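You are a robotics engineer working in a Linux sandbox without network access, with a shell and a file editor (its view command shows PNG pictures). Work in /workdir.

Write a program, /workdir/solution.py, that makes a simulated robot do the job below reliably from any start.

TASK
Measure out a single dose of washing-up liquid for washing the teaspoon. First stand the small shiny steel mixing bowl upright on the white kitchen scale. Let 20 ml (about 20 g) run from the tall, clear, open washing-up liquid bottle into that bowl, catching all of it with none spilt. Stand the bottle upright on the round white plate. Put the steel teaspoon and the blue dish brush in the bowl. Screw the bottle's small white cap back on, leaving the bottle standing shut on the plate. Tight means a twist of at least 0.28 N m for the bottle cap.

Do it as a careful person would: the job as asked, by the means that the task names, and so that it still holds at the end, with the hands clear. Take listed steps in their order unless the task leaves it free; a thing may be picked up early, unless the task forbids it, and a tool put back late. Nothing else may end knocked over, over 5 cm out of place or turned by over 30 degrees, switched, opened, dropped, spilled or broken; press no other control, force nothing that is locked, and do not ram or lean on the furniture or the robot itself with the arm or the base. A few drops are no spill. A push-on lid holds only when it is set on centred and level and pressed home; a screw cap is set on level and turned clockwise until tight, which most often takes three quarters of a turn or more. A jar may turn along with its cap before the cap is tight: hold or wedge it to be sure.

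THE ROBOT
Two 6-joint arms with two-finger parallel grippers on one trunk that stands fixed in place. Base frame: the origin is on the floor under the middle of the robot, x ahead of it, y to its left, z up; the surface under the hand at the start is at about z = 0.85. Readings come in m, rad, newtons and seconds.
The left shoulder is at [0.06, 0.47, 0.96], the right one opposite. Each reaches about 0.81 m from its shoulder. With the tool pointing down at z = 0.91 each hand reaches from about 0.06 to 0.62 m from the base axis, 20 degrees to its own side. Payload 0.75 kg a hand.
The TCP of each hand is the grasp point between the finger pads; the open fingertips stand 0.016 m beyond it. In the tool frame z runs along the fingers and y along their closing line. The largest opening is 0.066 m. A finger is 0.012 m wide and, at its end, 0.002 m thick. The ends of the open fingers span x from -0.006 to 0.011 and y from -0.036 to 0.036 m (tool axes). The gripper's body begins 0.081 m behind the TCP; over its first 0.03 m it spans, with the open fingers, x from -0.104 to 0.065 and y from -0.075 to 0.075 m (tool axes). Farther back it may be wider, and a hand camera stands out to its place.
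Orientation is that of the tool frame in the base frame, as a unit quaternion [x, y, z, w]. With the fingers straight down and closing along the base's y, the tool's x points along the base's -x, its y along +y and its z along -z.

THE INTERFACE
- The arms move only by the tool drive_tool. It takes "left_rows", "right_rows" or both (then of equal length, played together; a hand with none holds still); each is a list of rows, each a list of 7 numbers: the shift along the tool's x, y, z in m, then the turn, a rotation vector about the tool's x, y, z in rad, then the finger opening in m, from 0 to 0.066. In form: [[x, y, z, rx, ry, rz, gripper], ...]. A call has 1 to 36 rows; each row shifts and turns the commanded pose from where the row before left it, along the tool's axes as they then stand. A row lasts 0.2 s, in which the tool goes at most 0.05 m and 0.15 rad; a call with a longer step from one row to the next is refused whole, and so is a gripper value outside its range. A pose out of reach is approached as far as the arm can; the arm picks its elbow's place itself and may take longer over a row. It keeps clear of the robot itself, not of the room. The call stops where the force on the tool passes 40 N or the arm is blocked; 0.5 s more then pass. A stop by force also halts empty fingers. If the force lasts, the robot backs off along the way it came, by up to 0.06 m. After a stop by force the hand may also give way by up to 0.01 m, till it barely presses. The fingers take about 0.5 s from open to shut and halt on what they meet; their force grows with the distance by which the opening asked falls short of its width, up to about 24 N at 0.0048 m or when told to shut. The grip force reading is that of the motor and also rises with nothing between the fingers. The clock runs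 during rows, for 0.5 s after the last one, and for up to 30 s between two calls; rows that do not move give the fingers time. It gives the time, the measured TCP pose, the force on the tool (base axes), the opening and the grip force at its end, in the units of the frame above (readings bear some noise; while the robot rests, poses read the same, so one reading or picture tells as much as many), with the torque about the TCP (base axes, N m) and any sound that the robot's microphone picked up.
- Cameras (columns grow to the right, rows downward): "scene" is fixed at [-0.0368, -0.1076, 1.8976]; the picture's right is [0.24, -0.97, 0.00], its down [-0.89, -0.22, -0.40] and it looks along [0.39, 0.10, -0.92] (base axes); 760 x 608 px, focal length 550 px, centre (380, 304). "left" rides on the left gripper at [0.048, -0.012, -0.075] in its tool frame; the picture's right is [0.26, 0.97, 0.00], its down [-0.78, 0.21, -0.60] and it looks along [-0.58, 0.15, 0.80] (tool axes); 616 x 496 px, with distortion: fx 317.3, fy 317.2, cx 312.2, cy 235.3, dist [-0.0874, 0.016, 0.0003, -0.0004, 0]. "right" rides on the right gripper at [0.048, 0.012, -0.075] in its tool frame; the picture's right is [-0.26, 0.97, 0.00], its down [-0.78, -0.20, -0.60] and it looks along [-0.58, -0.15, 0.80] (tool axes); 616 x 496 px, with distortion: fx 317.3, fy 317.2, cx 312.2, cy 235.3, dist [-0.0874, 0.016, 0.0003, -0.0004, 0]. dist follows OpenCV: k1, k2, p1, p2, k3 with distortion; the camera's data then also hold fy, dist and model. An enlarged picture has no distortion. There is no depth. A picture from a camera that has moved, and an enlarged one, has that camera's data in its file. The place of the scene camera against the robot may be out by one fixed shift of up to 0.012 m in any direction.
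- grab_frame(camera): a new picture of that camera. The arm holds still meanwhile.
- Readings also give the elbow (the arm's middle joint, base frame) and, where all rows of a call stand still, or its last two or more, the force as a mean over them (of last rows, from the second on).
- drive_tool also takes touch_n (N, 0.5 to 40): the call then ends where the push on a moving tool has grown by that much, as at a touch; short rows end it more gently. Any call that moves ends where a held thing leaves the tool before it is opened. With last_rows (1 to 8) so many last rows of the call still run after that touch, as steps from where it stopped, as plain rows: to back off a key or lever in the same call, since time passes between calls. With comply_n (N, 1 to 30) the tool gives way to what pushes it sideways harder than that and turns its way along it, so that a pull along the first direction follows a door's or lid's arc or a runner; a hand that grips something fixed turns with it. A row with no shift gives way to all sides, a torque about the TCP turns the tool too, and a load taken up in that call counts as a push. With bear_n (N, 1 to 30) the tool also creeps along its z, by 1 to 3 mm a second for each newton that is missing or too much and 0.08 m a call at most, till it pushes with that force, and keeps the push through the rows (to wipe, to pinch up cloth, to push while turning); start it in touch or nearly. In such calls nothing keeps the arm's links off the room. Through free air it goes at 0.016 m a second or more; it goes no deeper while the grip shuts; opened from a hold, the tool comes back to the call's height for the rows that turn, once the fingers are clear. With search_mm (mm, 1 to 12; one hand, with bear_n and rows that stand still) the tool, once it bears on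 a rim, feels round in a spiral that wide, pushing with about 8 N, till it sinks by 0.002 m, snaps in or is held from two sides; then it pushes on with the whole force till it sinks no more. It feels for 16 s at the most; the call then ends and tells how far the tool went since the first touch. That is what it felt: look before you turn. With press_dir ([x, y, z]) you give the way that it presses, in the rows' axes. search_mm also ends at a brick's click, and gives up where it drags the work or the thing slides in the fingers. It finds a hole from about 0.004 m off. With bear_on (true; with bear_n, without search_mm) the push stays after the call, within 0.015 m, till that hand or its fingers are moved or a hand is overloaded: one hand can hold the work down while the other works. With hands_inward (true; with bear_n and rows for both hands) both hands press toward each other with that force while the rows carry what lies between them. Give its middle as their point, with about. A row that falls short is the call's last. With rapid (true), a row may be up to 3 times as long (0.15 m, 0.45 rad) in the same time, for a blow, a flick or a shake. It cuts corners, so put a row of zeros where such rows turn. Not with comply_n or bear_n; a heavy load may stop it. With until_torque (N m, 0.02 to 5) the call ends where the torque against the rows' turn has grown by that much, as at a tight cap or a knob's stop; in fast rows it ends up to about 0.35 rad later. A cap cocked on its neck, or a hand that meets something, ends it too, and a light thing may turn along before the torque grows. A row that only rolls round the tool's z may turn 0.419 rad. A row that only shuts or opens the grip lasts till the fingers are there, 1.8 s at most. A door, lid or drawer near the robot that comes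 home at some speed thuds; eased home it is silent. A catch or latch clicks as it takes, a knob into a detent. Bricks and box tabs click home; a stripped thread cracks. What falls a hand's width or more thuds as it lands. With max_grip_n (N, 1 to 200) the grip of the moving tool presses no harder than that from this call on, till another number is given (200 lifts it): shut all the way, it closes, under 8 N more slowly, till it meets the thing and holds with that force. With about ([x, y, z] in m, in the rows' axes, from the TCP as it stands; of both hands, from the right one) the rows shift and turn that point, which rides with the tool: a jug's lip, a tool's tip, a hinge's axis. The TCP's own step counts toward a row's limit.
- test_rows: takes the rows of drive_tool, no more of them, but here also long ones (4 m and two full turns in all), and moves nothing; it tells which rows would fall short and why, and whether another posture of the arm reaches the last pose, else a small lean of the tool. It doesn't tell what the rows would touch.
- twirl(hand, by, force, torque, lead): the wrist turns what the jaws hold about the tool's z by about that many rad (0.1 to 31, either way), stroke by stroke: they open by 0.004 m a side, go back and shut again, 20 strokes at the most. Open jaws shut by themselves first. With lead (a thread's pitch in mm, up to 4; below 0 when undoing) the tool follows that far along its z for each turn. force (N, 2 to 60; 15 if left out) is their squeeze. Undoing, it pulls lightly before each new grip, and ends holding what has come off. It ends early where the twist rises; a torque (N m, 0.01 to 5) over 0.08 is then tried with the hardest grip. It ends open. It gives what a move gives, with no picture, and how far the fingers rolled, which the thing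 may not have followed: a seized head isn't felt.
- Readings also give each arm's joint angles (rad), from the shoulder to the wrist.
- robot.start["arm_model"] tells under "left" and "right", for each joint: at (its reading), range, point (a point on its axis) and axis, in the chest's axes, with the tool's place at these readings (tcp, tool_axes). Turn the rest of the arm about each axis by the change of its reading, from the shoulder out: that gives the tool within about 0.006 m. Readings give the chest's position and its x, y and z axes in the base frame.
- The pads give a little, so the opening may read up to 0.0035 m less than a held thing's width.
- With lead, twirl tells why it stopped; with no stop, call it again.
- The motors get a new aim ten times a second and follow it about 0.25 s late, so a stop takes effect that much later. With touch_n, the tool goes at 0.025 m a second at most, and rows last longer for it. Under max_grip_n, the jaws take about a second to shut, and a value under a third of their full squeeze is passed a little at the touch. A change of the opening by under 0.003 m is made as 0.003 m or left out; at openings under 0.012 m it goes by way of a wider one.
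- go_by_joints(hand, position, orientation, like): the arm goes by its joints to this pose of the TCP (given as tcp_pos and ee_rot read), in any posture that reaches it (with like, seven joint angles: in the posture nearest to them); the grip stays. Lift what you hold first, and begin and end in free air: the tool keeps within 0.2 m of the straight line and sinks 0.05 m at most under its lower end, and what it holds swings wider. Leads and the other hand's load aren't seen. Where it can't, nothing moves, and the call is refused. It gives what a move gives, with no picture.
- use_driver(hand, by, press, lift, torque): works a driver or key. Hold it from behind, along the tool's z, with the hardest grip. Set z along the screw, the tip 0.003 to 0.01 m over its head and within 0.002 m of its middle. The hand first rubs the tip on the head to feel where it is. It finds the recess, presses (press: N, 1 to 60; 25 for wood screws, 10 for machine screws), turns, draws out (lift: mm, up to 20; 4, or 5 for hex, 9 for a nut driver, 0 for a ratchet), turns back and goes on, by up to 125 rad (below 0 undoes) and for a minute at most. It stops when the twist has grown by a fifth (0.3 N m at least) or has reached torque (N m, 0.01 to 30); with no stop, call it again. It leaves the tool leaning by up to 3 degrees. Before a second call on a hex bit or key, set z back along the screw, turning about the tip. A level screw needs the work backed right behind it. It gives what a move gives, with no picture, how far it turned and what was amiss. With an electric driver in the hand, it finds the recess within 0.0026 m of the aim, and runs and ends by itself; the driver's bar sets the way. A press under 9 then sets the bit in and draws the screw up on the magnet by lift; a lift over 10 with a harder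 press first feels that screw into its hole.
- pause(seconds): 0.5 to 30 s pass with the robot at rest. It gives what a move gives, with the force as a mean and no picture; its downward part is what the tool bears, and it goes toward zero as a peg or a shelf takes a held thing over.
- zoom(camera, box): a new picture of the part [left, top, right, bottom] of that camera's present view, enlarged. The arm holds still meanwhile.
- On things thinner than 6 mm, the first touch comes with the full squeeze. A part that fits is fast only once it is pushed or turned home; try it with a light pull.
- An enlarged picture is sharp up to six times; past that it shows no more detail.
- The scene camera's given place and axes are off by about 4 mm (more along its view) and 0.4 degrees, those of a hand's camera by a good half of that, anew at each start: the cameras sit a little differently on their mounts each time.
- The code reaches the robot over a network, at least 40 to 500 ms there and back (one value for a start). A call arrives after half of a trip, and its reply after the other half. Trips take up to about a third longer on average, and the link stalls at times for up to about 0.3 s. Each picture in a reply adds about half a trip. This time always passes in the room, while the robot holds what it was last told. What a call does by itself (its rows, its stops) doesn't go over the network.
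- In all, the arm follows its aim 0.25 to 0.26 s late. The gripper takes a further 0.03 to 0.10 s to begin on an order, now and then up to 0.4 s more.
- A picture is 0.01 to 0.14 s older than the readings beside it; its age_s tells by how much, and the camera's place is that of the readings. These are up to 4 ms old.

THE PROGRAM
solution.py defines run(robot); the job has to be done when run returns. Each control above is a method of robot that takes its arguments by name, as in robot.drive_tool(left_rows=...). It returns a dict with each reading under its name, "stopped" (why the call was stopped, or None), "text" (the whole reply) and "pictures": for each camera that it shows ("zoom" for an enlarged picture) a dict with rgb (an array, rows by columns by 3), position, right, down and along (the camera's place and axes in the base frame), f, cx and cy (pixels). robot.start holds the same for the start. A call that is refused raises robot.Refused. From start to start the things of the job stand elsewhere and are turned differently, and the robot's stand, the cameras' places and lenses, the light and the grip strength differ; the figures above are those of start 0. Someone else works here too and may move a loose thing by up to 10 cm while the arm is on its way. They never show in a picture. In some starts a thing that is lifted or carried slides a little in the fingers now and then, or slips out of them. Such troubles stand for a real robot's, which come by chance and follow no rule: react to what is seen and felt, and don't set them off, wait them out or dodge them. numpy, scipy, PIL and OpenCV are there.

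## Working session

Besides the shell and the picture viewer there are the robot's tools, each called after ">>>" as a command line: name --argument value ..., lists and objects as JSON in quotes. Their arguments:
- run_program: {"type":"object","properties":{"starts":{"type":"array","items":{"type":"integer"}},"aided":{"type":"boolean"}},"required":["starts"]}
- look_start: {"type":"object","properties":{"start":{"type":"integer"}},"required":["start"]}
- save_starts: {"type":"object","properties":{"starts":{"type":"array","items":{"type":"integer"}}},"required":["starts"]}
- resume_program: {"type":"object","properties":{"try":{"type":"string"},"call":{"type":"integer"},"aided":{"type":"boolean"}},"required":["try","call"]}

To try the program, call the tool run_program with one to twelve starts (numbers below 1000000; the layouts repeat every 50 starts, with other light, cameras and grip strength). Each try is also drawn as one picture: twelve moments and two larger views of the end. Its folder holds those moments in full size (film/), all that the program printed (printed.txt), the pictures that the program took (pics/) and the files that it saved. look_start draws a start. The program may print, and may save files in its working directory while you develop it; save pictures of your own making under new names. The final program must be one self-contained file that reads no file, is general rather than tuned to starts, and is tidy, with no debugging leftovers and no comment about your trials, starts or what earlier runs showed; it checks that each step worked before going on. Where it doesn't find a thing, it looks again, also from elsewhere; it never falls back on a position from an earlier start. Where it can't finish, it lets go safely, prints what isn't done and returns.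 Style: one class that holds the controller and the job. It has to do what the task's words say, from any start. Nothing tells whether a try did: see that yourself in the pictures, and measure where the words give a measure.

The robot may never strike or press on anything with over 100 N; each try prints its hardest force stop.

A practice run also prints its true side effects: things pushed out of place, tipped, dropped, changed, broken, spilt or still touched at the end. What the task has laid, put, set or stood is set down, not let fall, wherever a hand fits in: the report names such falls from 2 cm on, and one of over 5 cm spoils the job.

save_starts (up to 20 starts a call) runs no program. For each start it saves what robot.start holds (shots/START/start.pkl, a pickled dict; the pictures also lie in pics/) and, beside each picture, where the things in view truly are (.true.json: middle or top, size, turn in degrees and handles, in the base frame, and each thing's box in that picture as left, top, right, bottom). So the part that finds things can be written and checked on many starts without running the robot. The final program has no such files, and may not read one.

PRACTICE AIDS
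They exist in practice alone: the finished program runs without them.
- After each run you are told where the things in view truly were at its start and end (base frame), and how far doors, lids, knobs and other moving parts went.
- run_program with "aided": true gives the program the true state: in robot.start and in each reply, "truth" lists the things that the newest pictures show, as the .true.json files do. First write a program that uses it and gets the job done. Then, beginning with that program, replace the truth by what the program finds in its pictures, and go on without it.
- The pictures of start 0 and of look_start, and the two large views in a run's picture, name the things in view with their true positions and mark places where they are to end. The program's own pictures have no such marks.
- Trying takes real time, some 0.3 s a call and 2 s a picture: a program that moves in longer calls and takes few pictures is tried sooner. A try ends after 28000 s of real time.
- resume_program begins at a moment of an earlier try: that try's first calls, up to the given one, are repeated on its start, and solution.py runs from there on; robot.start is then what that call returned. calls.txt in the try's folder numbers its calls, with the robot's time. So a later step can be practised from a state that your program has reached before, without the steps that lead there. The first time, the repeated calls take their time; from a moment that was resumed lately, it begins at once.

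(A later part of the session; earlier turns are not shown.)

```bash
cd /workdir && cat src/b_motion.py src/c_camera.py
```

```text
    # ------------------------------------------------------------------ geometry

    @staticmethod
    def turn(vector):
        return Rotation.from_rotvec(vector).as_matrix()

    @staticmethod
    def turn_vector(matrix):
        return Rotation.from_matrix(matrix).as_rotvec()

    @staticmethod
    def about_y(angle):
        c, s = np.cos(angle), np.sin(angle)
        return np.array([[c, 0, s], [0, 1, 0], [-s, 0, c]])

    @staticmethod
    def about_z(angle):
        c, s = np.cos(angle), np.sin(angle)
        return np.array([[c, -s, 0], [s, c, 0], [0, 0, 1]])

    @staticmethod
    def heading(angle):
        return np.array([np.cos(angle), np.sin(angle), 0.0])

    @staticmethod
    def bearing(vector):
        return np.arctan2(vector[1], vector[0])

    @staticmethod
    def wrap(angle, period=2 * np.pi):
        return (angle + period / 2) % period - period / 2

    @staticmethod
    def at_height(point, z):
        return np.array([point[0], point[1], z])

    @staticmethod
    def apart(a, b):
        return float(np.hypot(a[0] - b[0], a[1] - b[1]))

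    def tool(self, azimuth, pitch, roll=0.0):
        """Tool axes with the fingers along the azimuth, pitched down; without roll the camera is underneath."""
        return self.about_z(azimuth) @ self.about_y(np.pi / 2 + pitch) @ self.about_z(roll)

    # ------------------------------------------------------------------ the arm's model

    def links(self, hand, q):
        """Elbow, wrist, TCP and tool axes at the joint angles q."""
        q = q * SIGN[hand]
        swing = self.about_z(q[0])
        elbow = SHOULDER[hand] + UPPER_ARM * swing @ self.about_y(q[1] + UPPER_BEND)[:, 2]
        axes = swing @ self.about_y(q[1] + q[2])
        wrist = elbow + FOREARM * axes[:, 2]
        axes = axes @ self.about_z(q[3]) @ self.about_y(q[4]) @ self.about_z(q[5])
        return elbow, wrist, wrist + HAND * axes[:, 2], axes

    def forward(self, hand, q):
        return self.links(hand, q)[2:]

    def postures(self, hand, point, axes, margin=0.03):
        """The joint angles, at most two sets, that bring the tool to a pose."""
        wrist = point - HAND * axes[:, 2] - SHOULDER[hand]
        far = np.linalg.norm(wrist)
        if not 0.1 < far < UPPER_ARM + FOREARM - 0.0005:
            return []
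        swing, slant = self.bearing(wrist), np.arccos(wrist[2] / far)
        upper = slant - np.arccos((UPPER_ARM ** 2 + far ** 2 - FOREARM ** 2) / (2 * UPPER_ARM * far)) - UPPER_BEND
        fore = slant + np.arccos((FOREARM ** 2 + far ** 2 - UPPER_ARM ** 2) / (2 * FOREARM * far))
        rest = (self.about_z(swing) @ self.about_y(fore)).T @ axes
        first, bend = np.arctan2(rest[1, 2], rest[0, 2]), np.arccos(np.clip(rest[2, 2], -1, 1))
        last = np.arctan2(rest[2, 1], -rest[2, 0])
        wrists = ((first, bend, last), (self.wrap(first + np.pi), -bend, self.wrap(last + np.pi)))
        both = [np.array([swing, upper, fore - upper, *angles]) * SIGN[hand] for angles in wrists]
        return [q for q in both if self.slack(hand, q) > margin]

    def slack(self, hand, q):
        """How far the nearest joint is from the end of its range."""
        read = q - self.zeros(hand)
        return min((read - LOWEST).min(), (HIGHEST - read).min())

    def zeros(self, hand, errors=None):
        """What has to be added to the joint readings to give the true angles."""
        first = 6 + 12 * HANDS.index(hand)
        return (self.errors if errors is None else errors)[first:first + 6]

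    def read_joints(self, hand):
        return np.array(self.reading[hand + "_joint angles"], float)[[0, 1, 3, 4, 5, 6]]

    def joints(self, hand):
        return self.read_joints(hand) + self.zeros(hand)

    def pose(self, hand):
        """Where the tool truly is."""
        point, axes = self.forward(hand, self.joints(hand))
        return point + self.reading[hand + "_tcp_pos"] - self.forward(hand, self.read_joints(hand))[0], axes

    def gap(self, hand):
        return self.reading[hand + "_finger_gap"]

    def holds(self, hand):
        return self.held[hand][0] if hand in self.held else None

    def play(self, hand, q):
        """How far each joint stays off its command when it was last moved upward (row 0) or downward (row 1)."""
        elbow, wrist, point, _ = self.links(hand, q)
        outward = self.heading(q[0] * SIGN[hand][0])
        torque = outward @ (8.1 * elbow + 9.2 * wrist + 3.1 * point - 20.4 * SHOULDER[hand])
        usual = [[-2, 1.6 * torque - 6.5, -3, -3.6, -5, -4], [3, 4.2 * torque + 15, 14, 3.9, 5, 4]]
        return np.array(usual) / 1000 + self.trim[hand]

    # ------------------------------------------------------------------ paths

    def trace(self, hand, poses, q=None, step=0.02, turn=0.1):
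        """Joint angles, one set a row, along straight lines through the poses; None if the arm can't follow."""
        q = self.joints(hand) if q is None else q
        start, path = self.forward(hand, q), []
        for point, axes in poses:
            twist = self.turn_vector(start[1].T @ axes)
            count = int(max(np.linalg.norm(point - start[0]) / step, np.linalg.norm(twist) / turn)) + 1
            for share in np.arange(1, count + 1) / count:
                choices = self.postures(hand, start[0] + share * (point - start[0]), start[1] @ self.turn(share * twist), 0.01)
                if not choices:
                    return None
                nearest = min(choices, key=lambda choice: np.abs(choice - q).max())
                if np.abs(nearest - q).max() > 0.9:
                    return None
                path += self.sweep(q, nearest, 0.2)
                q = nearest
            start = point, axes
        return path

    @staticmethod
    def sweep(start, end, step=0.1):
        """Joint angles, one set a row, along a straight line in joint space."""
        count = int(np.abs((end - start) / step).max()) + 1
        return [start + (end - start) * (k + 1) / count for k in range(count)]

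    def gripper(self, hand):
        """Balls (x, y, z, radius) in the tool frame that fill what is held, the fingertips and the rest of the hand."""
        half = max(self.grip[hand], 0.01) / 2
        fingers = [[0.002, side * (half + out), z, radius] for out, z, radius in
                   ((0.002, 0.01, 0.007), (0.008, -0.02, 0.012), (0.016, -0.05, 0.018)) for side in (-1, 1)]
        return np.vstack([self.load[hand], fingers, HOUSING])

    def body(self, hand, q):
        """Balls that fill the gripper and the forearm at the joint angles q."""
        elbow, wrist, point, axes = self.links(hand, q)
        balls = self.gripper(hand)
        balls[:, :3] = point + balls[:, :3] @ axes.T
        return np.vstack([balls, np.c_[np.linspace(wrist, elbow, 6), np.full(6, 0.04)]])

    def clearances(self, hand, path, touch=()):
        """At each posture of a path, the room between the arm and the counter, the things and the other arm.

        The fingertips and what they hold may touch the things named."""
        balls = np.array([self.body(hand, q) for q in path])
        x, y, z, radius = np.moveaxis(balls, -1, 0)
        rooms = {"counter": z - COUNTER, "ceiling": HEADROOM - z}
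        for name, posts in self.obstacles.items():
            a, b, across, top = np.transpose(posts)[:, :, None, None]
            rooms[name] = np.sqrt((np.sqrt((x - a) ** 2 + (y - b) ** 2) - across).clip(0) ** 2 + (z - top).clip(0) ** 2).min(0)
        other = HANDS[1 - HANDS.index(hand)]
        for k, ball in enumerate(self.body(other, self.joints(other))):
            rooms[k] = np.linalg.norm(balls[..., :3] - ball[:3], axis=2) - ball[3] - 0.02
        for name in set(touch) & set(rooms):
            rooms[name][:, :2 + len(self.load[hand])] = np.inf
        return (np.min(list(rooms.values()), axis=0) - radius).min(1)

    def clearance(self, hand, path, touch=()):
        return self.clearances(hand, path, touch).min()

    def spills(self, hand, path):
        """Whether a path tips the open bottle too far."""
        return self.holds(hand) == "bottle" and any(self.forward(hand, q)[1][2] @ self.held[hand][2][:, 2] < 0.85 for q in path)

    def choose(self, hand, options, touch=(), suits=None, from_here=False):
        """The best of the options (cost, poses) that the arm can follow: the posture to begin in, and the poses."""
        here, best = self.joints(hand), (np.inf, None, None)
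        for cost, poses in sorted(options, key=lambda option: option[0]):
            if cost >= best[0]:
                break
            for q in [here] if from_here else self.postures(hand, *poses[0]):
                path = self.trace(hand, poses, q, 0.03, 0.2) if suits is None or suits(q) else None
                if path is None:
                    continue
                room = self.clearance(hand, path, touch)
                slack, elbow = min(self.slack(hand, step) for step in path), min(step[2] for step in path)
                total = (cost + 60 * max(0.018 - room, 0) + 4 * max(0.15 - slack, 0) + 3 * max(0.85 - elbow, 0)
                         + (0.15 if hand in self.held else 0.03) * np.abs(q - here).max())
                if room > 0.002 and elbow > 0.4 and total < best[0]:
                    best = total, q, poses
        if best[1] is None:
            raise RuntimeError(f"the {hand} arm has no way to do it")
        return best[1:]

    def can(self, hand, options, *more):
        """Whether the arm can follow one of the options."""
        try:
            return bool(self.choose(hand, options, *more))
        except RuntimeError:
            return False

    def waypoints(self, hand, start, goal, count):
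        """Postures that a way between two postures might go through: withdrawn, raised and scattered ones."""
        nodes, chance = [], np.random.default_rng(count)
        for q in (start, goal):
            point, axes = self.forward(hand, q)
            inward = -self.heading(self.bearing(point - SHOULDER[hand]))
            for shift in (0.05 * UP, 0.1 * UP + 0.05 * inward, -0.05 * axes[:, 2], 0.03 * UP - 0.1 * axes[:, 2],
                          0.06 * UP + 0.14 * inward):
                nodes += (self.trace(hand, [(point + shift, axes)], q, 0.05) or [])[-1:]
        for share in chance.uniform(-0.2, 1.2, count).clip(0, 1):
            bend = chance.uniform([-0.7, -0.8, -0.9, -0.3, -0.5, 0], [0.7, 0.15, 0.5, 0.3, 0.5, 0])
            q = start + share * (goal - start) + chance.uniform(0.2, (count / 90) ** 0.4) * bend
            if self.holds(hand) == "bottle":
                axes = self.tool(q[0] * SIGN[hand][0] + chance.normal(0, 0.7), 0)
                nodes += self.postures(hand, self.links(hand, q)[1] + HAND * axes[:, 2], axes)
            else:
                nodes.append(q)
        return nodes

    def route(self, hand, goal, count=90):
        """The shortest free path to a posture through a net of waypoints."""
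        start = self.joints(hand)
        nodes = np.array([start, goal, *self.waypoints(hand, start, goal, count)])
        room = np.array([min(self.clearance(hand, [q]), 0.035) * (self.slack(hand, q) > 0) for q in nodes])
        room[2:][(room[2:] < max(min(0.03, *room[:2]), 0.003)) | (nodes[2:, 2] < min(0.85, *nodes[:2, 2]) - 0.1)] = -np.inf
        pace = np.array([0.06, 0.06, 0.07, 0.13, 0.12, 0.14]) * (0.7 if len(self.load[hand]) else 1)
        changes = np.abs(nodes[:, None] - nodes)
        cost = 3 + np.linalg.norm(changes / pace, axis=2)
        cost[np.isinf(room)] = cost[:, np.isinf(room)] = 0
        wrist_straightens = np.outer(nodes[:, 4], nodes[:, 4]) < 0.1 * changes[..., 4] + 0.01
        cost[wrist_straightens & (changes[..., 3] > 1.2 * changes[..., 4] + 0.05)] = 0
        free = {}
        for _ in range(5 * count):
            before = dijkstra(cost, indices=0, return_predecessors=True)[1]
            if before[1] < 0:
                break
            way = [1]
            while way[0]:
                way.insert(0, before[way[0]])
            for a, b in zip(way, way[1:]):
                if (a, b) not in free:
                    path = self.sweep(nodes[a], nodes[b], pace)
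                    ends = np.minimum(room[a] + 0.003 * np.arange(len(path)), room[b] + 0.003 * np.arange(len(path))[::-1])
                    if self.spills(hand, path) or (self.clearances(hand, path) < np.minimum(ends - 0.004, 0.03)).any():
                        cost[a, b] = cost[b, a] = 0
                        break
                    free[a, b] = path
            else:
                return [q for edge in zip(way, way[1:]) for q in free[edge]]
        if count > 300:
            raise RuntimeError(f"the {hand} arm has no free way")
        return self.route(hand, goal, 2 * count)

    # ------------------------------------------------------------------ moving

    def ask(self, control, **arguments):
        reply = getattr(self.robot, control)(**arguments)
        self.reading.update(reply)
        return reply

    def rows(self, hand, start, end):
        """The rows that take the commanded pose from one set of joint angles to another."""
        (point, axes), (to_point, to_axes) = self.forward(hand, start), self.forward(hand, end)
        shift, twist = axes.T @ (to_point - point), self.turn_vector(axes.T @ to_axes)
        if np.linalg.norm(shift) < 0.049 and np.linalg.norm(twist) < 0.148:
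            return [[*map(float, shift), *map(float, twist), float(self.grip[hand])]]
        return self.rows(hand, start, (start + end) / 2) + self.rows(hand, (start + end) / 2, end)

    def drive(self, hand, path, free=True, caution=1.0, after=None):
        """Follow a path of true joint angles, commanding past each joint's play. In free air, learn that play."""
        if not self.in_step[hand]:
            self.fall_in_step(hand)
        last = self.read_joints(hand) if after is None else after - self.zeros(hand)
        begin, behind, rows = last, last - self.command[hand], []
        moved = np.zeros(6)
        for q in path:
            aim = q - self.zeros(hand)
            change, play = aim - last, self.play(hand, q)
            behind = behind + (np.where(change > 0, *play) - behind) * caution * (1 - np.exp(-np.abs(change) / 0.002))
            moved = np.where(change * moved >= 0, moved + change, change)
            command = np.clip(aim - behind, LOWEST + 0.002, HIGHEST - 0.002)
            rows += self.rows(hand, self.command[hand], command)
            self.command[hand], last = command, aim
        for first in range(0, len(rows), 36):
            stopped = self.ask("drive_tool", **{hand + "_rows": rows[first:first + 36]})["stopped"]
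            if stopped:
                self.in_step[hand] = False
                return stopped
        if free:
            now = self.read_joints(hand)
            miss = now - self.command[hand] - np.where(moved > 0, *self.play(hand, path[-1]))
            for joint in np.nonzero((np.abs(moved) > 0.003) & (np.abs(now - begin) > 0.002))[0]:
                self.trim[hand][int(moved[joint] < 0), joint] += 0.6 * np.clip(miss[joint], -0.02, 0.02)
< truncated lines 296-403 >
... 12 * HANDS.index(hand):][:6]
        point, axes = self.forward(hand, view["q"])
        true_point, true_axes = self.forward(hand, view["q"] + self.zeros(hand, errors))
        return dict(view, position=true_point + true_axes @ (axes.T @ (view["position"] - point) + mount[3:]),
                    axes=true_axes @ self.turn(mount[:3]) @ axes.T @ view["axes"])

    @staticmethod
    def project(view, points):
        """The pixels at which points show."""
        local = (np.asarray(points) - view["position"]) @ view["axes"]
        x, y = (local[..., k] / np.maximum(local[..., 2], 1e-3) for k in (0, 1))
        if view.get("dist") is not None:
            k1, k2, p1, p2, k3 = view["dist"]
            r = np.minimum(x * x + y * y, 4)
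            scale = 1 + r * (k1 + r * (k2 + r * k3))
            x, y = x * scale + 2 * p1 * x * y + p2 * (r + 2 * x * x), y * scale + p1 * (r + 2 * y * y) + 2 * p2 * x * y
        return np.stack([view["cx"] + view["f"] * x, view["cy"] + view.get("fy", view["f"]) * y], -1)

    @staticmethod
    def inside(view, pixels, border=1):
        height, width = view["rgb"].shape[:2]
        return ((pixels > border) & (pixels < [width - 1 - border, height - 1 - border])).all(-1)

    def sample(self, view, points, image=None):
        """The picture's colours at a grid of points, and which of them are in view."""
        pixels = self.project(view, points).astype(np.float32)
        image = view["rgb"] if image is None else image
        return cv2.remap(image, pixels, None, cv2.INTER_LINEAR, borderMode=cv2.BORDER_REPLICATE), self.inside(view, pixels)

    def grab(self, camera):
        if camera != "scene":
            self.ask("pause", seconds=0.5)
        return self.view(camera, self.ask("grab_frame", camera=camera)["pictures"][camera])

    def enlarge(self, view, point, reach):
        """A new, enlarged picture by the view's camera of all within reach of a point."""
        placed = self.corrected(view)
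        size = np.array(view["rgb"].shape[1::-1], float)
        half = reach * view["f"] / max((point - placed["position"]) @ placed["axes"][:, 2], 0.02)
        half = size * np.clip(half / size[1], 1 / 14, 0.49)
        middle = np.clip(self.project(placed, point), half + 1, size - half - 1)
        reply = self.ask("zoom", camera=view["camera"], box=[*(middle - half).tolist(), *(middle + half).tolist()])
        return self.view(view["camera"], reply["pictures"]["zoom"])

    # ------------------------------------------------------------------ calibration by the water marks on the counter

    @staticmethod
    def map_points(rows, columns):
        return np.stack([MAP_CORNER[0] - CELL * rows, MAP_CORNER[1] - CELL * columns, COUNTER + 0.0 * rows], -1)

    def on_counter(self, points, errors=None):
        """Where points of the map, which is drawn with the scene camera as given, truly lie."""
        errors = self.errors if errors is None else errors
        eye = self.cameras["scene"]["position"] + errors[3:6]
        rays = (points - self.cameras["scene"]["position"]) @ self.turn(errors[:3]).T
        return eye + rays * (COUNTER - eye[2]) / rays[..., 2:]

    def faint_marks(self, view, points):
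        """The faint bright marks that the view shows at a grid of points, and where it shows bare counter."""
        image, seen = self.sample(view, points)
        height = view["position"][2] - COUNTER
        seen &= ((points - view["position"]) ** 2).sum(-1) < 0.0035 * height * view["f"]
        grey = image.mean(-1, dtype=np.float32)
        level = np.log(grey + 8)
        marks = cv2.GaussianBlur(level, (0, 0), 1.2) - cv2.GaussianBlur(level, (0, 0), 4)
        other = ~seen | (marks < -0.06) | (marks > 0.16) | (grey < 35)
        bare = cv2.dilate(other.astype(np.uint8), cv2.getStructuringElement(cv2.MORPH_ELLIPSE, (19, 19))) == 0
        return marks * bare, bare

    def draw_map(self):
        """Map the marks on the counter from enlarged pictures of the scene camera."""
        points = self.map_points(*np.indices(MAP_SHAPE))
        self.marks, known = np.zeros(MAP_SHAPE, np.float32), np.zeros(MAP_SHAPE, bool)
        whole = self.grab("scene")
        tiles = [self.enlarge(whole, np.array([0.5, y, COUNTER]), 0.235) for y in (-0.48, 0.48, -0.16, 0.16)]
        for view in tiles + [whole]:
            marks, bare = self.faint_marks(view, points)
            self.marks[bare & ~known] = marks[bare & ~known]
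            known |= bare

    def match_marks(self, view, reach, most):
        """For the clearest marks in a view: their cells, and how well they fit the map at each shift within reach."""
        half = 11
        marks, bare = self.faint_marks(view, self.on_counter(self.map_points(*np.indices(MAP_SHAPE))))
        strength = cv2.GaussianBlur(np.maximum(marks, 0) ** 2, (0, 0), 4)
        peaks = (strength == cv2.dilate(strength, np.ones((17, 17)))) & (strength > 0.006 ** 2)
        cells = np.argwhere(peaks & (cv2.blur(bare.astype(np.float32), (2 * half + 1,) * 2) > 0.8))
        cells = cells[np.argsort(-strength[tuple(cells.T)])[:most]]
        padded, patches, span = np.pad(self.marks, reach + half), np.pad(marks, half), 2 * (reach + half) + 1
        grain = np.random.default_rng(0).normal(0, 0.002, (span, span)).astype(np.float32)
        fits = [cv2.matchTemplate(padded[i:i + span, j:j + span] + grain, patches[i:i + 2 * half + 1, j:j + 2 * half + 1],
                                  cv2.TM_CCOEFF_NORMED) for i, j in cells]
        return cells, np.array(fits)

    def nudged(self, view, change):
        return dict(view, position=view["position"] + change[3:], axes=self.turn(change[:3]) @ view["axes"])

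    def rough_fit(self, view, spread, reach):
        """The turn and shift of a hand's camera that lays most of the marks in its view on marks of the map."""
        cells, fits = self.match_marks(view, reach, 45)
        if len(cells) < 5:
            return None
        widened = np.array([cv2.dilate(fit, np.ones((7, 7))) for fit in fits])
        peaks = np.argwhere((fits == widened) & (fits > 0.55))
        peaks = peaks[np.argsort(-fits[tuple(peaks.T)])[:4 * len(cells)]]
        if len(peaks) < 4:
            return None
        rays = self.map_points(*cells.T) - view["position"]
        motions = [np.cross(axis, rays) for axis in np.eye(3)] + [axis + 0 * rays for axis in np.eye(3)]
        slopes = np.stack([(m - rays * m[:, 2:] / rays[:, 2:])[:, :2] for m in motions], -1) * spread / CELL
        triples = peaks[np.random.default_rng(0).integers(len(peaks), size=(30000, 3))]
        a, b = slopes[triples[..., 0]].reshape(-1, 6, 6) / 1.5, (reach - triples[..., 1:]).reshape(-1, 6, 1) / 1.5
        guesses = np.linalg.solve(a.transpose(0, 2, 1) @ a + np.eye(6), a.transpose(0, 2, 1) @ b)[..., 0]
        shifts = np.rint(reach - np.einsum("nij,kj->kni", slopes, guesses)).astype(int)
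        within = ((shifts >= 0) & (shifts <= 2 * reach)).all(-1)
        shifts = shifts.clip(0, 2 * reach)
        agreement = (widened[np.arange(len(cells)), shifts[..., 0], shifts[..., 1]] - 0.45).clip(0) * within
        return guesses[np.argmax(agreement.sum(1) - 0.02 * (guesses ** 2).sum(1))] * spread

    def register(self, view):
        """Pixels of a hand's picture and the points of the map that they show, or None."""
        placed = self.corrected(view)
        known = sum(sighting[0]["camera"] == view["camera"] for sighting in self.sightings) >= 3
        spread = np.repeat([0.015, 0.004] if known else [0.05, 0.012], 3)
        change = self.rough_fit(placed, spread, 25 if known else 70)
        if change is None:
            return None
        for reach in (9, 4):
            pixels, cells = [], []
            for cell, fit in zip(*self.match_marks(self.nudged(placed, change), reach, 70)):
                i, j = np.unravel_index(fit.argmax(), fit.shape)
                if fit[i, j] > 0.6 and 0 < min(i, j) and max(i, j) < 2 * reach:
                    fine = [0.5 * (a - c) / (a - 2 * b + c) for a, b, c in (fit[i - 1:i + 2, j], fit[i, j - 1:j + 2])]
                    pixels.append(self.project(self.nudged(placed, change), self.on_counter(self.map_points(*cell))))
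                    cells.append(cell + np.add([i, j], fine) - reach)
            if len(cells) < 7:
                return None
            pixels, points = np.array(pixels), self.map_points(*np.transpose(cells))

            def misses(change):
                return self.project(self.nudged(placed, change), self.on_counter(points)) - pixels

            change = least_squares(lambda c: np.r_[2 * misses(c).ravel(), 0.3 * c / spread], change, loss="cauchy",
                                   x_scale=spread).x
        good = np.linalg.norm(misses(change), axis=1) < 1.2
        return (pixels[good], points[good]) if good.sum() >= max(7, 0.7 * len(good)) else None

    def note_fingertips(self, view):
        """Add up how well the open fingertips' outlines fit a hand's picture at each shift."""
        hand, level = view["camera"], np.log(view["rgb"].mean(-1, dtype=np.float32) + 30)
        shifts = np.mgrid[-22:22.1:0.5, -22:22.1:0.5].reshape(2, -1).T
        mirror, fits = np.array([SIDE[hand], 1]), []
        for outline in TIP_OUTLINES:
            sides = np.diff(outline, axis=0)
            points = (outline[:-1] + np.linspace(0.08, 0.92, 14)[:, None, None] * sides).reshape(-1, 2)
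            outward = np.tile(0.8 * sides[:, ::-1] * [1, -1] / np.linalg.norm(sides, axis=1)[:, None], (14, 1))
            centre = np.array([view["cx"], 0])
            out, within = (cv2.remap(level, ((points + step - centre) * mirror + centre + shifts[:, None]).astype(np.float32),
                                     None, cv2.INTER_LINEAR) for step in (outward, -outward))
            fits.append(np.minimum(out - within, 0.8).mean(1))
        total = fits + self.tips.get(hand, {"total": np.zeros(1)})["total"]
        self.tips[hand] = {"total": total, "shifts": shifts[total.argmax(1)], "view": dict(view, rgb=None)}

    def tip_misses(self, hand, errors):
        """How far the fingertips show from where they would with these errors, in pixels."""
        view, middles = self.tips[hand]["view"], TIP_MIDDLES * [1, SIDE[hand], 1]
        point, axes = self.forward(hand, view["q"])
        true_point, true_axes = self.forward(hand, view["q"] + self.zeros(hand, errors))
        shown = self.project(view, point + middles @ axes.T) + self.tips[hand]["shifts"]
        return (self.project(self.corrected(view, errors), true_point + middles @ true_axes.T) - shown).ravel()

    def mark_misses(self, sighting, errors):
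        view, pixels, points = sighting
        return (self.project(self.corrected(view, errors), self.on_counter(points, errors)) - pixels).ravel()

    def learn_from(self, view):
        """Refine the cameras' places and the joints' zeros with a hand's picture. Tells whether it was of use."""
        match = self.register(view)
        if match is None:
            return False
        sightings = self.sightings + [(dict(view, rgb=None), *match)]

        def misses(errors):
            pixels = [self.mark_misses(sighting, errors) for sighting in sightings]
            pixels += [self.tip_misses(hand, errors) for hand in self.tips]
            return np.r_[1.5 * np.concatenate(pixels), errors / SPREAD]

        errors = least_squares(misses, self.errors, x_scale=SPREAD, loss="soft_l1", f_scale=2, max_nfev=12).x
        if np.abs(self.mark_misses(sightings[-1], errors)).mean() > 0.9 or np.abs(errors / SPREAD).max() > 4.5:
            return False
        self.sightings, self.errors = sightings, errors
        return True

    def foreseen(self, hand, q):
        """The view, without its picture, that a hand's camera has at the true joint angles q."""
        view = self.cameras[hand]
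        (point, axes), (to_point, to_axes) = self.forward(hand, view["q"]), self.forward(hand, q - self.zeros(hand))
        return dict(view, q=q - self.zeros(hand), axes=to_axes @ axes.T @ view["axes"],
                    position=to_point + to_axes @ axes.T @ (view["position"] - point))

    def telling(self, sighting):
        """What a sighting tells about the errors, as an information matrix in units of their spread."""
        here = self.mark_misses(sighting, self.errors)
        slopes = np.array([self.mark_misses(sighting, self.errors + 0.01 * step) - here for step in np.diag(SPREAD)]) / 0.01
        return slopes @ slopes.T / (0.1 + 0.01 * len(here))

    def stations(self, hand):
        """Postures in free air from which a hand's camera has many marks in view, with what each would tell."""
        strength = cv2.GaussianBlur(np.maximum(self.marks, 0) ** 2, (0, 0), 4)
        peaks = (strength == cv2.dilate(strength, np.ones((17, 17)))) & (strength > 0.009 ** 2)
        rough = cv2.dilate((np.abs(self.marks) > 0.008).astype(np.float32), np.ones((3, 3)))
        marks = self.map_points(*np.nonzero(peaks & (cv2.blur(rough, (45, 45)) < 0.4)))
        chance, found = np.random.default_rng(0), []
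        for x, y, z, azimuth, pitch, roll in chance.uniform([0.28, 0.15, 1.06, -1.8, 0.7, -2.2], [0.56, 0.55, 1.24, 0.4, 1.7, 2.2], (500, 6)):
            axes = self.tool(azimuth * SIDE[hand], pitch, roll)
            for q in self.postures(hand, np.array([x, y * SIDE[hand], z]), axes, 0.15):
                view = self.foreseen(hand, q)
                pixels, rays = self.project(view, marks), marks - view["position"]
                far = np.linalg.norm(rays, axis=1)
                between_fingers = np.abs(pixels[:, 0] - view["cx"]) < 30 + 0.25 * pixels[:, 1]
                seen = self.inside(view, pixels, 15) & (between_fingers | (pixels[:, 1] < 135))
                seen &= (far < 0.52) & (rays[:, 0] > -0.2 * far)
                if q[4] > 0.3 and abs(q[3]) < 1.4 and seen.sum() >= 10 and self.clearance(hand, [q]) > 0.04:
                    found.append((seen.sum(), q, (view, pixels[seen], marks[seen])))
        found.sort(key=lambda station: -station[0])
        return [(q, self.telling(sighting)) for _, q, sighting in found[:60]]

    def calibrate(self, hand):
        """Look at the counter from the most telling postures until four pictures have fitted the map."""
        self.note_fingertips(self.grab(hand))
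        stations, used = self.stations(hand), 0
        for _ in range(min(10, len(stations))):
            known = sum(map(self.telling, self.sightings), np.eye(len(SPREAD)))
            gains = [np.linalg.slogdet(known + tells)[1] - 0.7 * np.abs(q - self.joints(hand)).max() for q, tells in stations]
            self.travel(hand, stations.pop(int(np.argmax(gains)))[0])
            view = self.grab(hand)
            self.note_fingertips(view)
            used += self.learn_from(view)
            if used == 4:
                break
        if used < 2:
            raise RuntimeError(f"the {hand} camera's place can't be found")
```

```bash
cd /workdir && cat src/d_edges.py src/d_finding.py
```

```text
    # ------------------------------------------------------------------ matching shapes to pictures

    @staticmethod
    def refine(corners, step):
        """Points along a line through the corners, at most a step apart."""
        corners = np.asarray(corners, float)
        counts = (np.linalg.norm(np.diff(corners, axis=0), axis=1) / step).astype(int) + 1
        return np.vstack([np.linspace(a, b, n, endpoint=False) for a, b, n in zip(corners, corners[1:], counts)] + [corners[-1]])

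    def shape(self, name):
        """A thing's sharp edges as points and tangents, and its body as a grid of points with the normals between them."""
        if name not in self.shapes:
            around = np.linspace(0, 2 * np.pi, 91)
            lines = [np.c_[x + r * np.cos(around), y + r * np.sin(around), z + 0 * around] for x, y, z, r in RINGS.get(name, [])]
            lines += [np.multiply(outline, [1, side, 1]) for outline in OUTLINES.get(name, []) for side in (-1, 1)]
            lines = [self.refine(line, 0.001) for line in lines] or [np.zeros((1, 3))]
            points = np.vstack([(line[1:] + line[:-1]) / 2 for line in lines])
            tangents = np.vstack([np.diff(line, axis=0) for line in lines])
            z, a, b = self.refine(BODIES.get(name, np.zeros((1, 3))), 0.003).T[..., None]
            grid = np.stack([a * np.cos(around), b * np.sin(around), z + 0 * around], -1)
            normals = np.cross(grid[:-1, 1:] - grid[1:, :-1], grid[1:, 1:] - grid[:-1, :-1])
            normals = normals / np.linalg.norm(normals, axis=2, keepdims=True)
            self.shapes[name] = points, tangents, grid, np.concatenate([normals, normals[:, :1]], 1)
        return self.shapes[name]

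    def edges(self, name, eye):
        """Points on the edges that a thing shows to an eye, and the edges' directions there, all in the thing's frame."""
        points, tangents, grid, normals = self.shape(name)
        facing = np.einsum("ijk,ijk->ij", normals, eye - grid[:-1])
        for di, dj in ((1, 0), (0, 1)):
            i, j = np.nonzero(facing[di:, dj:] * facing[:len(facing) - di, :facing.shape[1] - dj] < 0)
            share = (facing[i, j] / (facing[i, j] - facing[i + di, j + dj]))[:, None]
            rim = grid[i + di, j + dj]
            points = np.vstack([points, rim])
            tangents = np.vstack([tangents, np.cross((1 - share) * normals[i, j] + share * normals[i + di, j + dj], eye - rim)])
        return points, tangents / np.linalg.norm(tangents, axis=1, keepdims=True)

    def hiding(self, view, name, point):
        """Balls that may hide a thing at a point from a view: the arms, what they hold and the things that stand higher."""
        posts = np.vstack([np.zeros((0, 4))] + [self.obstacles[other] for other in BALLS if other in self.obstacles and other != name])
        posts = posts[posts[:, 3] > point[2] + 0.002]
        balls = [np.c_[posts[:, [0, 1, 3]], np.maximum(posts[:, 2], 0.012)]]
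        for hand in HANDS:
            load, body = np.split(self.body(hand, self.joints(hand)), [len(self.load[hand])])
            if self.holds(hand) != name:
                balls += [load] + [self.refine(body[side:6:2], 0.004) * [1, 1, 1, 1.15] for side in (0, 1)]
            if hand != view["camera"]:
                balls += [body[6:12], self.refine([*body[12:], [*SHOULDER[hand], 0.05]], 0.03)]
        return np.vstack(balls)

    def edge_view(self, view, name, point, grain):
        """The true view, shrunk to pixels of about grain at a point, with each pixel's edge and whether it isn't hidden.

        An edge is the unit vector at twice its angle, times its clearness."""
        view = self.corrected(view)
        shrink = min(np.linalg.norm(point - view["position"]) / (view["f"] * grain), 1)
        small = cv2.resize(view["rgb"].astype(np.float32), None, fx=shrink, fy=shrink, interpolation=cv2.INTER_AREA)
        view = dict(view, rgb=small, f=view["f"] * shrink, fy=view.get("fy", view["f"]) * shrink,
                    cx=(view["cx"] + 0.5) * shrink - 0.5, cy=(view["cy"] + 0.5) * shrink - 0.5)
        level = cv2.GaussianBlur(np.log(small + 20), (0, 0), 0.6)
        if name == "brush":
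            level = 0.3 * (level[..., 2] - level[..., 0] - 0.25).clip(0)
        x, y = (np.atleast_3d(cv2.Scharr(level, -1, *order)) / 32 for order in ((1, 0), (0, 1)))
        cosine, sine, power = (cv2.GaussianBlur(part.mean(-1), (0, 0), 0.7) for part in (x * x - y * y, 2 * x * y, x * x + y * y))
        usual = 0.6 * power + cv2.GaussianBlur(power, (0, 0), 3) + 0.006 ** 2
        open_to_view = np.ones(power.shape, np.float32)
        balls = self.hiding(view, name, point)
        depths = (balls[:, :3] - view["position"]) @ view["axes"][:, 2]
        for pixel, radius, depth in zip(self.project(view, balls[:, :3]), balls[:, 3], depths):
            if depth > 1.5 * radius and np.abs(pixel).max() < 5000:
                cv2.circle(open_to_view, pixel.round().astype(int).tolist(), round(view["f"] * radius / depth), 0, -1)
        return dict(view, edges=np.dstack([cosine / usual, sine / usual, np.ones_like(usual)]) * open_to_view[..., None])

    def fits(self, name, view, place, shifts):
        """How well a thing's edges lie on those of an edge view, at each of the shifts (x, y) from a place.

        The edges that run in a thing's main direction count for less, or any straight line would fit."""
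        turn = self.about_z(place[3])
        points, tangents = self.edges(name, (view["position"] - place[:3]) @ turn)
        points = place[:3] + points @ turn.T
        pixels = self.project(view, points)
        kept = np.unique(np.rint(pixels / 3) @ [1, 1e4], return_index=True)[1]
        kept = kept[self.inside(view, pixels[kept], -0.3 * len(view["rgb"]))]
        if len(kept) < 12:
            return np.zeros(len(shifts))
        points, pixels = points[kept], pixels[kept]
        along, forth, aside = (self.project(view, points + 1e-3 * way) - pixels for way in (tangents[kept] @ turn.T, *np.eye(3)[:2]))
        places = np.c_[np.ones(len(shifts)), 1e3 * shifts].astype(np.float32) @ np.float32([pixels, forth, aside]).reshape(3, -1)
        found = cv2.remap(view["edges"], places.reshape(len(shifts), -1, 2), None, cv2.INTER_LINEAR)
        angle = 2 * np.arctan2(along[:, 0], -along[:, 1])
        ways = np.c_[np.cos(angle), np.sin(angle)]
        weights = np.zeros((len(kept), 3, 2), np.float32)
        weights[:, :2, 0] = ways - 0.6 * ways.mean(0)
        weights[:, 2, 1] = (weights[:, :2, 0] * ways).sum(1)
        agreeing, seen = (found.reshape(len(shifts), -1) @ weights.reshape(-1, 2)).T
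        return agreeing / (0.85 * seen + 0.15 * weights[:, 2, 1].sum() + 4)

    def match(self, name, view, near, reach, swing, step, expected=None):
        """The fit and the place of the best match on a grid of places within reach of one and turned by up to swing.

        Where the view leaves it open, the place keeps to the one expected."""
        ticks = np.arange(-np.ceil(reach / step), np.ceil(reach / step) + 1) * step
        shifts = np.stack(np.meshgrid(ticks, ticks), -1).reshape(-1, 2)
        swing, lever = min(swing, PERIODS[name] / 2), FRAMES[name][2]
        best = (-np.inf, near)
        for turn in np.linspace(-swing, swing, 2 * round(swing * lever / step) + 1):
            fits = self.fits(name, view, near + [0, 0, 0, turn], shifts)
            if expected is not None:
                off = near + [0, 0, 0, turn] - expected
                fits -= 0.06 * np.log1p((((off[:2] + shifts) ** 2).sum(1) + (0.05 * off[3]) ** 2) / 0.006 ** 2)
            if fits.max() > best[0]:
                best = fits.max(), near + [*shifts[fits.argmax()], 0, turn]
        return best


    # ------------------------------------------------------------------ finding the things

    def floor(self, name, point):
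        """The height on which a thing stands at a point."""
        for thing, under, reach, height in (("bowl", "scale", 0.08, PAN_HEIGHT), ("bottle", "plate", 0.06, PLATE_FLOOR),
                                            ("cap", "bottle", 0.025, BOTTLE_HEIGHT - CAP_DEPTH)):
            if name == thing and under in self.obstacles and self.apart(point, self.found[under]) < reach:
                return self.found[under][2] + height
        return COUNTER

    def spot(self, place, offset):
        """A point given in the frame of a thing at a place (x, y, z, turn)."""
        return place[:3] + np.asarray(offset) @ self.about_z(place[3]).T

    def cap_on(self):
        return "cap" in self.found and self.found["cap"][2] > COUNTER

    def note(self, name, place):
        balls = np.array(BALLS[name])
        x, y, z = self.spot(place, balls[:, :3]).T
        self.found[name], self.obstacles[name] = place, np.c_[x, y, balls[:, 3], z + balls[:, 3]]
        if name == "bottle" and self.cap_on():
            self.note("cap", place + [0, 0, BOTTLE_HEIGHT - CAP_DEPTH, 0])
        return place

    def locate(self, name, view, near):
        """The fit and the place of a thing near a rough place, in a view or, from afar, in an enlarged one."""
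        middle, frame, lever = FRAMES[name]
        place = np.r_[near[:2], self.floor(name, near), near[3]]
        centre, reach, swing, expected = place[:3] + middle * UP, 0.016, 0.3, place
        if np.linalg.norm(centre - view["position"]) > 0.001 * view["f"]:
            view, swing, expected = self.enlarge(view, centre, frame), np.pi if name == "bottle" else swing, None
        for grain in (0.001, 0.0005) if name == "spoon" else (0.0015, 0.0006):
            fit, place = self.match(name, self.edge_view(view, name, centre, grain), place, reach, swing, 0.8 * grain, expected)
            reach, swing = 1.5 * grain, 1.5 * grain / max(lever, 0.001)
        return fit, place

    def search(self, name, camera):
        """The fit and the place of the best match for a thing anywhere on the counter, in a new picture."""
        view, swing = self.grab(camera), 0.1 if name == "scale" else np.pi
        edges = self.edge_view(view, name, np.array([0.48, view["position"][1], COUNTER + FRAMES[name][0]]), GRAINS[name])
        tiles = itertools.product(np.arange(0.28, 0.7, 0.13), np.arange(-0.69, 0.5, 0.13))
        likely = [self.match(name, edges, np.array([x, y, COUNTER, 0]), 0.065, swing, 1.5 * GRAINS[name]) for x, y in tiles]
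        best = (-np.inf, None)
        for _, place in sorted(likely, key=lambda match: -match[0])[:5]:
            best = max(best, self.locate(name, view, place), key=lambda match: match[0])
            if best[0] > CERTAIN[name] + 0.12:
                break
        return best

    def lookouts(self, hand, aim):
        """Poses from which a hand's camera has a wide, free view of the counter around a point."""
        for swing, pitch, far in itertools.product((0, -0.5, 0.5), (90, 75, 60, 45), (0.38, 0.3)):
            axes = self.tool(self.bearing(aim - SHOULDER[hand]) + swing, pitch * DEG)
            yield abs(swing) + 0.01 * (90 - pitch) - 4 * (far - 0.38), [(aim - axes @ [-0.04, 0, far], axes)]

    def looks(self, name, cameras):
        """One look for a thing after another: where it was, all over the counter, with the free arms aside, from their hands."""
        for camera in cameras if name in self.found else ():
            yield self.locate(name, self.cameras[camera] if camera == "scene" else self.grab(camera), self.found[name])
        yield self.search(name, "scene")
        hands = [hand for hand in HANDS if self.grip[hand] > 0]
        for hand in hands:
            self.park(hand)
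        yield self.search(name, "scene")
        last = self.at_height(self.found.get(name, self.found.get("bottle", [0.5, 0])), COUNTER)
        aims = [last] + [np.array([x, y, COUNTER]) for x in (0.36, 0.56) for y in (-0.55, -0.25, 0.05, 0.35)]
        for aim in sorted(aims, key=lambda aim: self.apart(aim, last))[:5] if hands and self.sightings else ():
            hand = min(hands, key=lambda hand: self.apart(aim, SHOULDER[hand]))
            if self.can(hand, self.lookouts(hand, aim)):
                self.travel(hand, self.choose(hand, self.lookouts(hand, aim))[0])
                match = self.search(name, hand)
                self.park(hand)
                yield match

    def find(self, name, cameras=("scene",)):
        """The place (x, y, z, turn) of a thing as it is seen now."""
        for fit, place in self.looks(name, cameras):
            if fit > CERTAIN[name]:
                return self.note(name, place)
        raise RuntimeError(f"the {name} isn't to be seen")

    def known(self, name):
        """The place at which a thing was last seen or left."""
        return self.found[name] if name in self.found else self.find(name)

    def find_held_cap(self):
        """Where the middle of the cap's lower edge lies in the frame of the right tool. The cap may have slid or swung."""
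        view = self.grab("right")
        point, axes = self.pose("right")
        edges = self.edge_view(view, "cap", point, 0.0004)
        across, best = np.arange(-0.012, 0.0121, 0.0003), (0.3, None)
        for depth, swing in itertools.product(np.arange(0.012, 0.034, 0.0005), np.arange(-16, 17, 2) * DEG):
            turn = axes @ self.about_y(swing) * [1, -1, -1]
            from_cap = dict(edges, position=(edges["position"] - point - depth * axes[:, 2]) @ turn, axes=turn.T @ edges["axes"])
            fits = self.fits("cap", from_cap, np.zeros(4), np.c_[across, 0 * across])
            if fits.max() > best[0]:
                best = fits.max(), np.array([across[fits.argmax()], 0, depth])
        if best[1] is None:
            raise RuntimeError("the cap doesn't sit straight in the hand")
        return best[1]

    def find_mouth(self, rough, axes):
        """Hold the cap beside the bottle's mouth at two places, and find the neck's faint rings in both of the hand's pictures."""
        ticks = np.arange(-0.012, 0.0121, 0.0003)
        shifts, fits = np.stack(np.meshgrid(ticks, ticks), -1).reshape(-1, 2), 0
        for side in (-0.012, 0.012):
            self.move("right", (rough + 0.018 * UP - axes @ (self.held["right"][1] + [0.03, side, 0]), axes))
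            view = self.enlarge(self.grab("right"), rough, 0.04)
            fits += self.fits("mouth", self.edge_view(view, "mouth", rough + 0.01 * UP, 0.0004), np.r_[rough, 0], shifts) / 2
        if fits.max() < 0.25:
            raise RuntimeError("the bottle's mouth isn't to be seen")
        return rough + [*shifts[fits.argmax()], 0]

    def read_display(self, view):
        """The number on the scale's display in an enlarged picture, or None."""
        rows, columns = np.mgrid[-130:130, -220:220] * 0.0002
        points = self.spot(self.found["scale"], DISPLAY + np.stack([-rows, -columns, 0 * rows], -1))
        grey = self.sample(self.corrected(view), points)[0].mean(-1)
        _, labels, boxes, _ = cv2.connectedComponentsWithStats((grey < 0.42 * np.median(grey)).astype(np.uint8))
        number = ""
        for label in np.argsort(boxes[:, 0]):
            x, y, width, height, _ = boxes[label]
            if 50 < height < 85 and 30 < width < 65 and abs(y + height / 2 - 130) < 60:
                ink = cv2.resize(np.float32(labels[y:y + height, x:x + width] == label), (5, 8), interpolation=cv2.INTER_AREA)
                misfits = np.sqrt(((DIGITS - ink.ravel()) ** 2).mean(1))
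                number += str(misfits.argmin()) if misfits.min() < 0.2 else "?"
        return int(number[:-1]) if number[:-1].isdigit() else None

    def weigh(self, view, last=None):
        """What the scale shows once it has come to rest, read with the camera of a view."""
        for _ in range(8):
            weight = self.read_display(self.enlarge(view, self.spot(self.found["scale"], DISPLAY), 0.04))
            if weight is not None and weight == last:
                return weight
            last = weight
            self.ask("pause", seconds=2)
        raise RuntimeError("the scale can't be read")
```

```bash
cd /workdir && sed -n 290,388p src/b_motion.py; sed -n 1,22p src/c_camera.py; cat src/e_handling.py
```

```text
                return stopped
        if free:
            now = self.read_joints(hand)
            miss = now - self.command[hand] - np.where(moved > 0, *self.play(hand, path[-1]))
            for joint in np.nonzero((np.abs(moved) > 0.003) & (np.abs(now - begin) > 0.002))[0]:
                self.trim[hand][int(moved[joint] < 0), joint] += 0.6 * np.clip(miss[joint], -0.02, 0.02)
        return None

    def fall_in_step(self, hand):
        """After a stop the commanded pose is unknown: command one outright that leaves the arm where it is."""
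        read = self.read_joints(hand)
        command = np.clip(read - self.play(hand, read).mean(0), LOWEST + 0.01, HIGHEST - 0.01)
        point, axes = self.forward(hand, command)
        self.ask("go_by_joints", hand=hand, position=point.tolist(), like=np.insert(command, 2, 0).tolist(),
                 orientation=Rotation.from_matrix(axes).as_quat().tolist())
        self.command[hand], self.in_step[hand] = command, True

    def settle(self, hand, point, axes, within=0.0015):
        """Take out what is left of the tool's error, sparing the sticky shoulder where the other joints can do it."""
        def error(pose):
            return np.r_[point - pose[0], 0.12 * self.turn_vector(axes @ pose[1].T)]

        for _ in range(8):
            off = error(self.pose(hand))
            if np.linalg.norm(off[:3]) < within and np.linalg.norm(off[3:]) < 1.3 * within:
                return
            q = self.joints(hand)
            here = error(self.forward(hand, q))
            slopes = np.array([here - error(self.forward(hand, q + 1e-4 * joint)) for joint in np.eye(6)]).T / 1e-4
            effort = np.array([0.02, 0.03, 0.03, 0.02, 0.02, 0.02])
            change = np.linalg.solve(slopes.T @ slopes + np.diag(effort ** 2), slopes.T @ off)
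            if abs(change[1]) < 0.005:
                effort[1] = 10
                change = np.linalg.solve(slopes.T @ slopes + np.diag(effort ** 2), slopes.T @ off)
            if self.drive(hand, [q + change], caution=0.85):
                return

    def line(self, hand, poses, step):
        path = self.trace(hand, poses, step=step)
        if path is None:
            raise RuntimeError(f"the {hand} arm can't follow its line")
        return path

    def follow(self, hand, path, free=True, after=None):
        """Drive along a path, and tell whether that went in one go.

        A nearly straight arm reads its joints' friction as a great force, so there it goes on after a stop by force."""
        for stops in range(6):
            stopped = self.drive(hand, path, free, after=after)
            if not stopped:
                return stops == 0
            q = self.joints(hand)
            if "force" not in stopped or q[2] > 0.95:
                break
            nearest = np.abs(path - q).max(1).argmin()
            path, after = self.sweep(q, path[nearest], 0.02) + path[nearest + 1:], None
        raise RuntimeError(f"the {hand} arm was {stopped}")

    def move(self, hand, *poses, step=0.012, within=None, free=True):
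        """Take the tool along straight lines through the poses."""
        self.follow(hand, self.line(hand, poses, step), free)
        if within:
            self.settle(hand, *poses[-1], within)

    def lower(self, hand, point, axes, above, below, within=0.003):
        """Let the tool down in steps, from above a point to below it, until something bears it. Tells whether something does."""
        self.move(hand, (point + above * UP, axes), within=within)
        path, heights = [self.joints(hand)] + self.line(hand, [(point - below * UP, axes)], 0.003), []
        for last, q in zip(path, path[1:]):
            if not self.follow(hand, [q], False, last):
                heights = []
            heights.append(self.pose(hand)[0][2])
            if len(heights) > 2 and heights[-3] - heights[-1] < 0.0018:
                return True
        return False

    def roll(self, hand, angle, **options):
        """Turn the tool about its fingers from wherever it is commanded to be."""
        count = int(abs(angle) / 0.1) + 1
        self.in_step[hand] = False
        self.ask("drive_tool", **{hand + "_rows": [[0, 0, 0, 0, 0, angle / count, self.grip[hand]]] * count}, **options)

    def travel(self, hand, goal):
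        """Take the arm to a posture through free air."""
        self.follow(hand, self.route(hand, goal))
        if np.abs(self.joints(hand) - goal)[3:].max() > 0.3:
            self.in_step[hand] = False
            self.follow(hand, self.route(hand, goal))

    def fingers(self, hand, opening):
        self.grip[hand] = float(np.clip(opening, 0, OPEN))
        self.ask("drive_tool", **{hand + "_rows": [[0, 0, 0, 0, 0, 0, self.grip[hand]]] * 2})

    def park(self, hand):
        """Hold the hand beside its shoulder, out of the scene camera's way."""
        point = np.array([0.2, 0.63 * SIDE[hand], 1.16])
        goal = self.postures(hand, point, self.tool(0.85 * SIDE[hand], 90 * DEG))[0]
        if np.abs(self.joints(hand) - goal).max() > 0.15:
            self.travel(hand, goal)
    # ------------------------------------------------------------------ cameras

    def view(self, camera, picture):
        """A picture with its camera's data and the arm's posture."""
        return dict(picture, camera=camera, q=None if camera == "scene" else self.read_joints(camera),
                    position=np.array(picture["position"], float),
                    axes=np.array([picture[name] for name in ("right", "down", "along")], float).T)

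    def corrected(self, view, errors=None):
        """The view with its camera where it truly is."""
        errors = self.errors if errors is None else errors
        if view["camera"] == "scene":
            return dict(view, position=view["position"] + errors[3:6], axes=self.turn(errors[:3]) @ view["axes"])
        hand = view["camera"]
        mount = errors[12 + 12 * HANDS.index(hand):][:6]
        point, axes = self.forward(hand, view["q"])
        true_point, true_axes = self.forward(hand, view["q"] + self.zeros(hand, errors))
        return dict(view, position=true_point + true_axes @ (axes.T @ (view["position"] - point) + mount[3:]),
                    axes=true_axes @ self.turn(mount[:3]) @ axes.T @ view["axes"])

    @staticmethod
    def project(view, points):

    # ------------------------------------------------------------------ taking and putting

    def tip_depth(self, axes, opening):
        """How far the lowest corner of the fingertips lies under the TCP."""
        corners = np.array([[x, side * (opening / 2 + 0.002), 0.016] for x in (-0.006, 0.011) for side in (-1, 1)])
        return -(corners @ axes[2]).min()

    def approach(self, hand, name, plans, touch=(), suits=None):
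        """Bring the hand to the start of the best plan for a thing, and make sure of the thing's place. Gives the plan's poses."""
        cameras = ("scene", hand) if name == "bottle" or hand in self.held else (hand, "scene")
        for _ in range(4):
            planned = self.known(name)
            q, poses = self.choose(hand, plans(planned), (name, "counter", *touch), suits)
            self.travel(hand, q)
            seen = self.find(name, cameras)
            turned = self.wrap(seen[3] - planned[3], PERIODS[name])
            if self.apart(seen, planned) < 0.008 and abs(turned) < 0.12:
                if np.abs(self.joints(hand) - q).max() > 0.15:
                    self.travel(hand, q)
                turn = self.about_z(turned)
                return [(seen[:3] + turn @ (point - planned[:3]), turn @ axes) for point, axes in poses]
        raise RuntimeError(f"the {name} doesn't stay where it is seen")

    def approach_open(self, hand, name, grips, opening=OPEN, suits=None):
        self.grip[hand] = opening
        return self.approach(hand, name, grips, suits=suits)

    def check_grip(self, hand, name):
        if not GAPS[name][0] < self.gap(hand) < GAPS[name][1]:
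            raise RuntimeError(f"the {name} isn't held")

    def grasp(self, hand, name):
        self.fingers(hand, 0)
        self.check_grip(hand, name)

    def lift(self, hand, name, height):
        """Shut the fingers on a thing and raise it."""
        self.taken_at[name] = point, axes = self.pose(hand)
        self.grasp(hand, name)
        place, balls = self.found[name], np.array(BALLS[name])
        self.held[hand] = name, axes.T @ (place[:3] - point), axes.T @ self.about_z(place[3])
        self.load[hand] = np.c_[(self.spot(place, balls[:, :3]) - point) @ axes, balls[:, 3]]
        del self.obstacles[name]
        self.move(hand, (point + height * UP, axes), free=False)
        self.check_grip(hand, name)

    def holding_at(self, hand, point, yaw):
        """The tool's pose that has the held thing standing at a point, turned by yaw."""
        _, offset, turn = self.held[hand]
        axes = self.about_z(yaw) @ turn.T
        return point - axes @ offset, axes

    def part_with(self, hand):
        """Stop counting the held thing as part of the hand, and note where it is left."""
        name, offset, turn = self.held.pop(hand)
        point, axes = self.pose(hand)
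        point, self.load[hand] = point + axes @ offset, np.zeros((0, 4))
        self.note(name, np.r_[point[:2], self.floor(name, point), self.bearing(axes @ turn[:, 0])])

    def let_go(self, hand, wider, *shifts):
        """Open the fingers wider and take the hand away by the first of the shifts that is free, or else by the freest."""
        if hand in self.held:
            self.part_with(hand)
        self.fingers(hand, self.gap(hand) + wider)
        point, axes = self.pose(hand)
        paths = [path for path in (self.trace(hand, [(point + shift, axes)], step=0.012) for shift in shifts) if path]
        rooms = [self.clearances(hand, path, [*self.found, "counter"]).clip(None, 0.01).mean() for path in paths]
        if paths:
            self.follow(hand, paths[np.argmax(rooms - 0.001 * np.arange(len(paths)))], free=False)

    def put_back(self, hand):
        """Set the held thing down where it was taken."""
        point, axes = self.taken_at[self.holds(hand)]
        self.travel(hand, self.choose(hand, [(0, [(point + 0.04 * UP, axes), (point, axes)])], ["counter"])[0])
        self.lower(hand, point, axes, 0.02, 0.004)

    def clear(self, hand):
        """After a mishap: put back or let go of what a hand holds, and take the hand away."""
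        if hand in self.held:
            self.fingers(hand, 0)
            if self.gap(hand) > 0.001:
                self.put_back(hand)
        if self.grip[hand] == 0 or self.clearance(hand, [self.joints(hand)]) < 0.02:
            back = -self.pose(hand)[1][:, 2]
            self.let_go(hand, 0.03, 0.085 * back, 0.045 * back, 0.06 * UP, 0.02 * UP)
        self.grip[hand] = OPEN
        self.park(hand)
```

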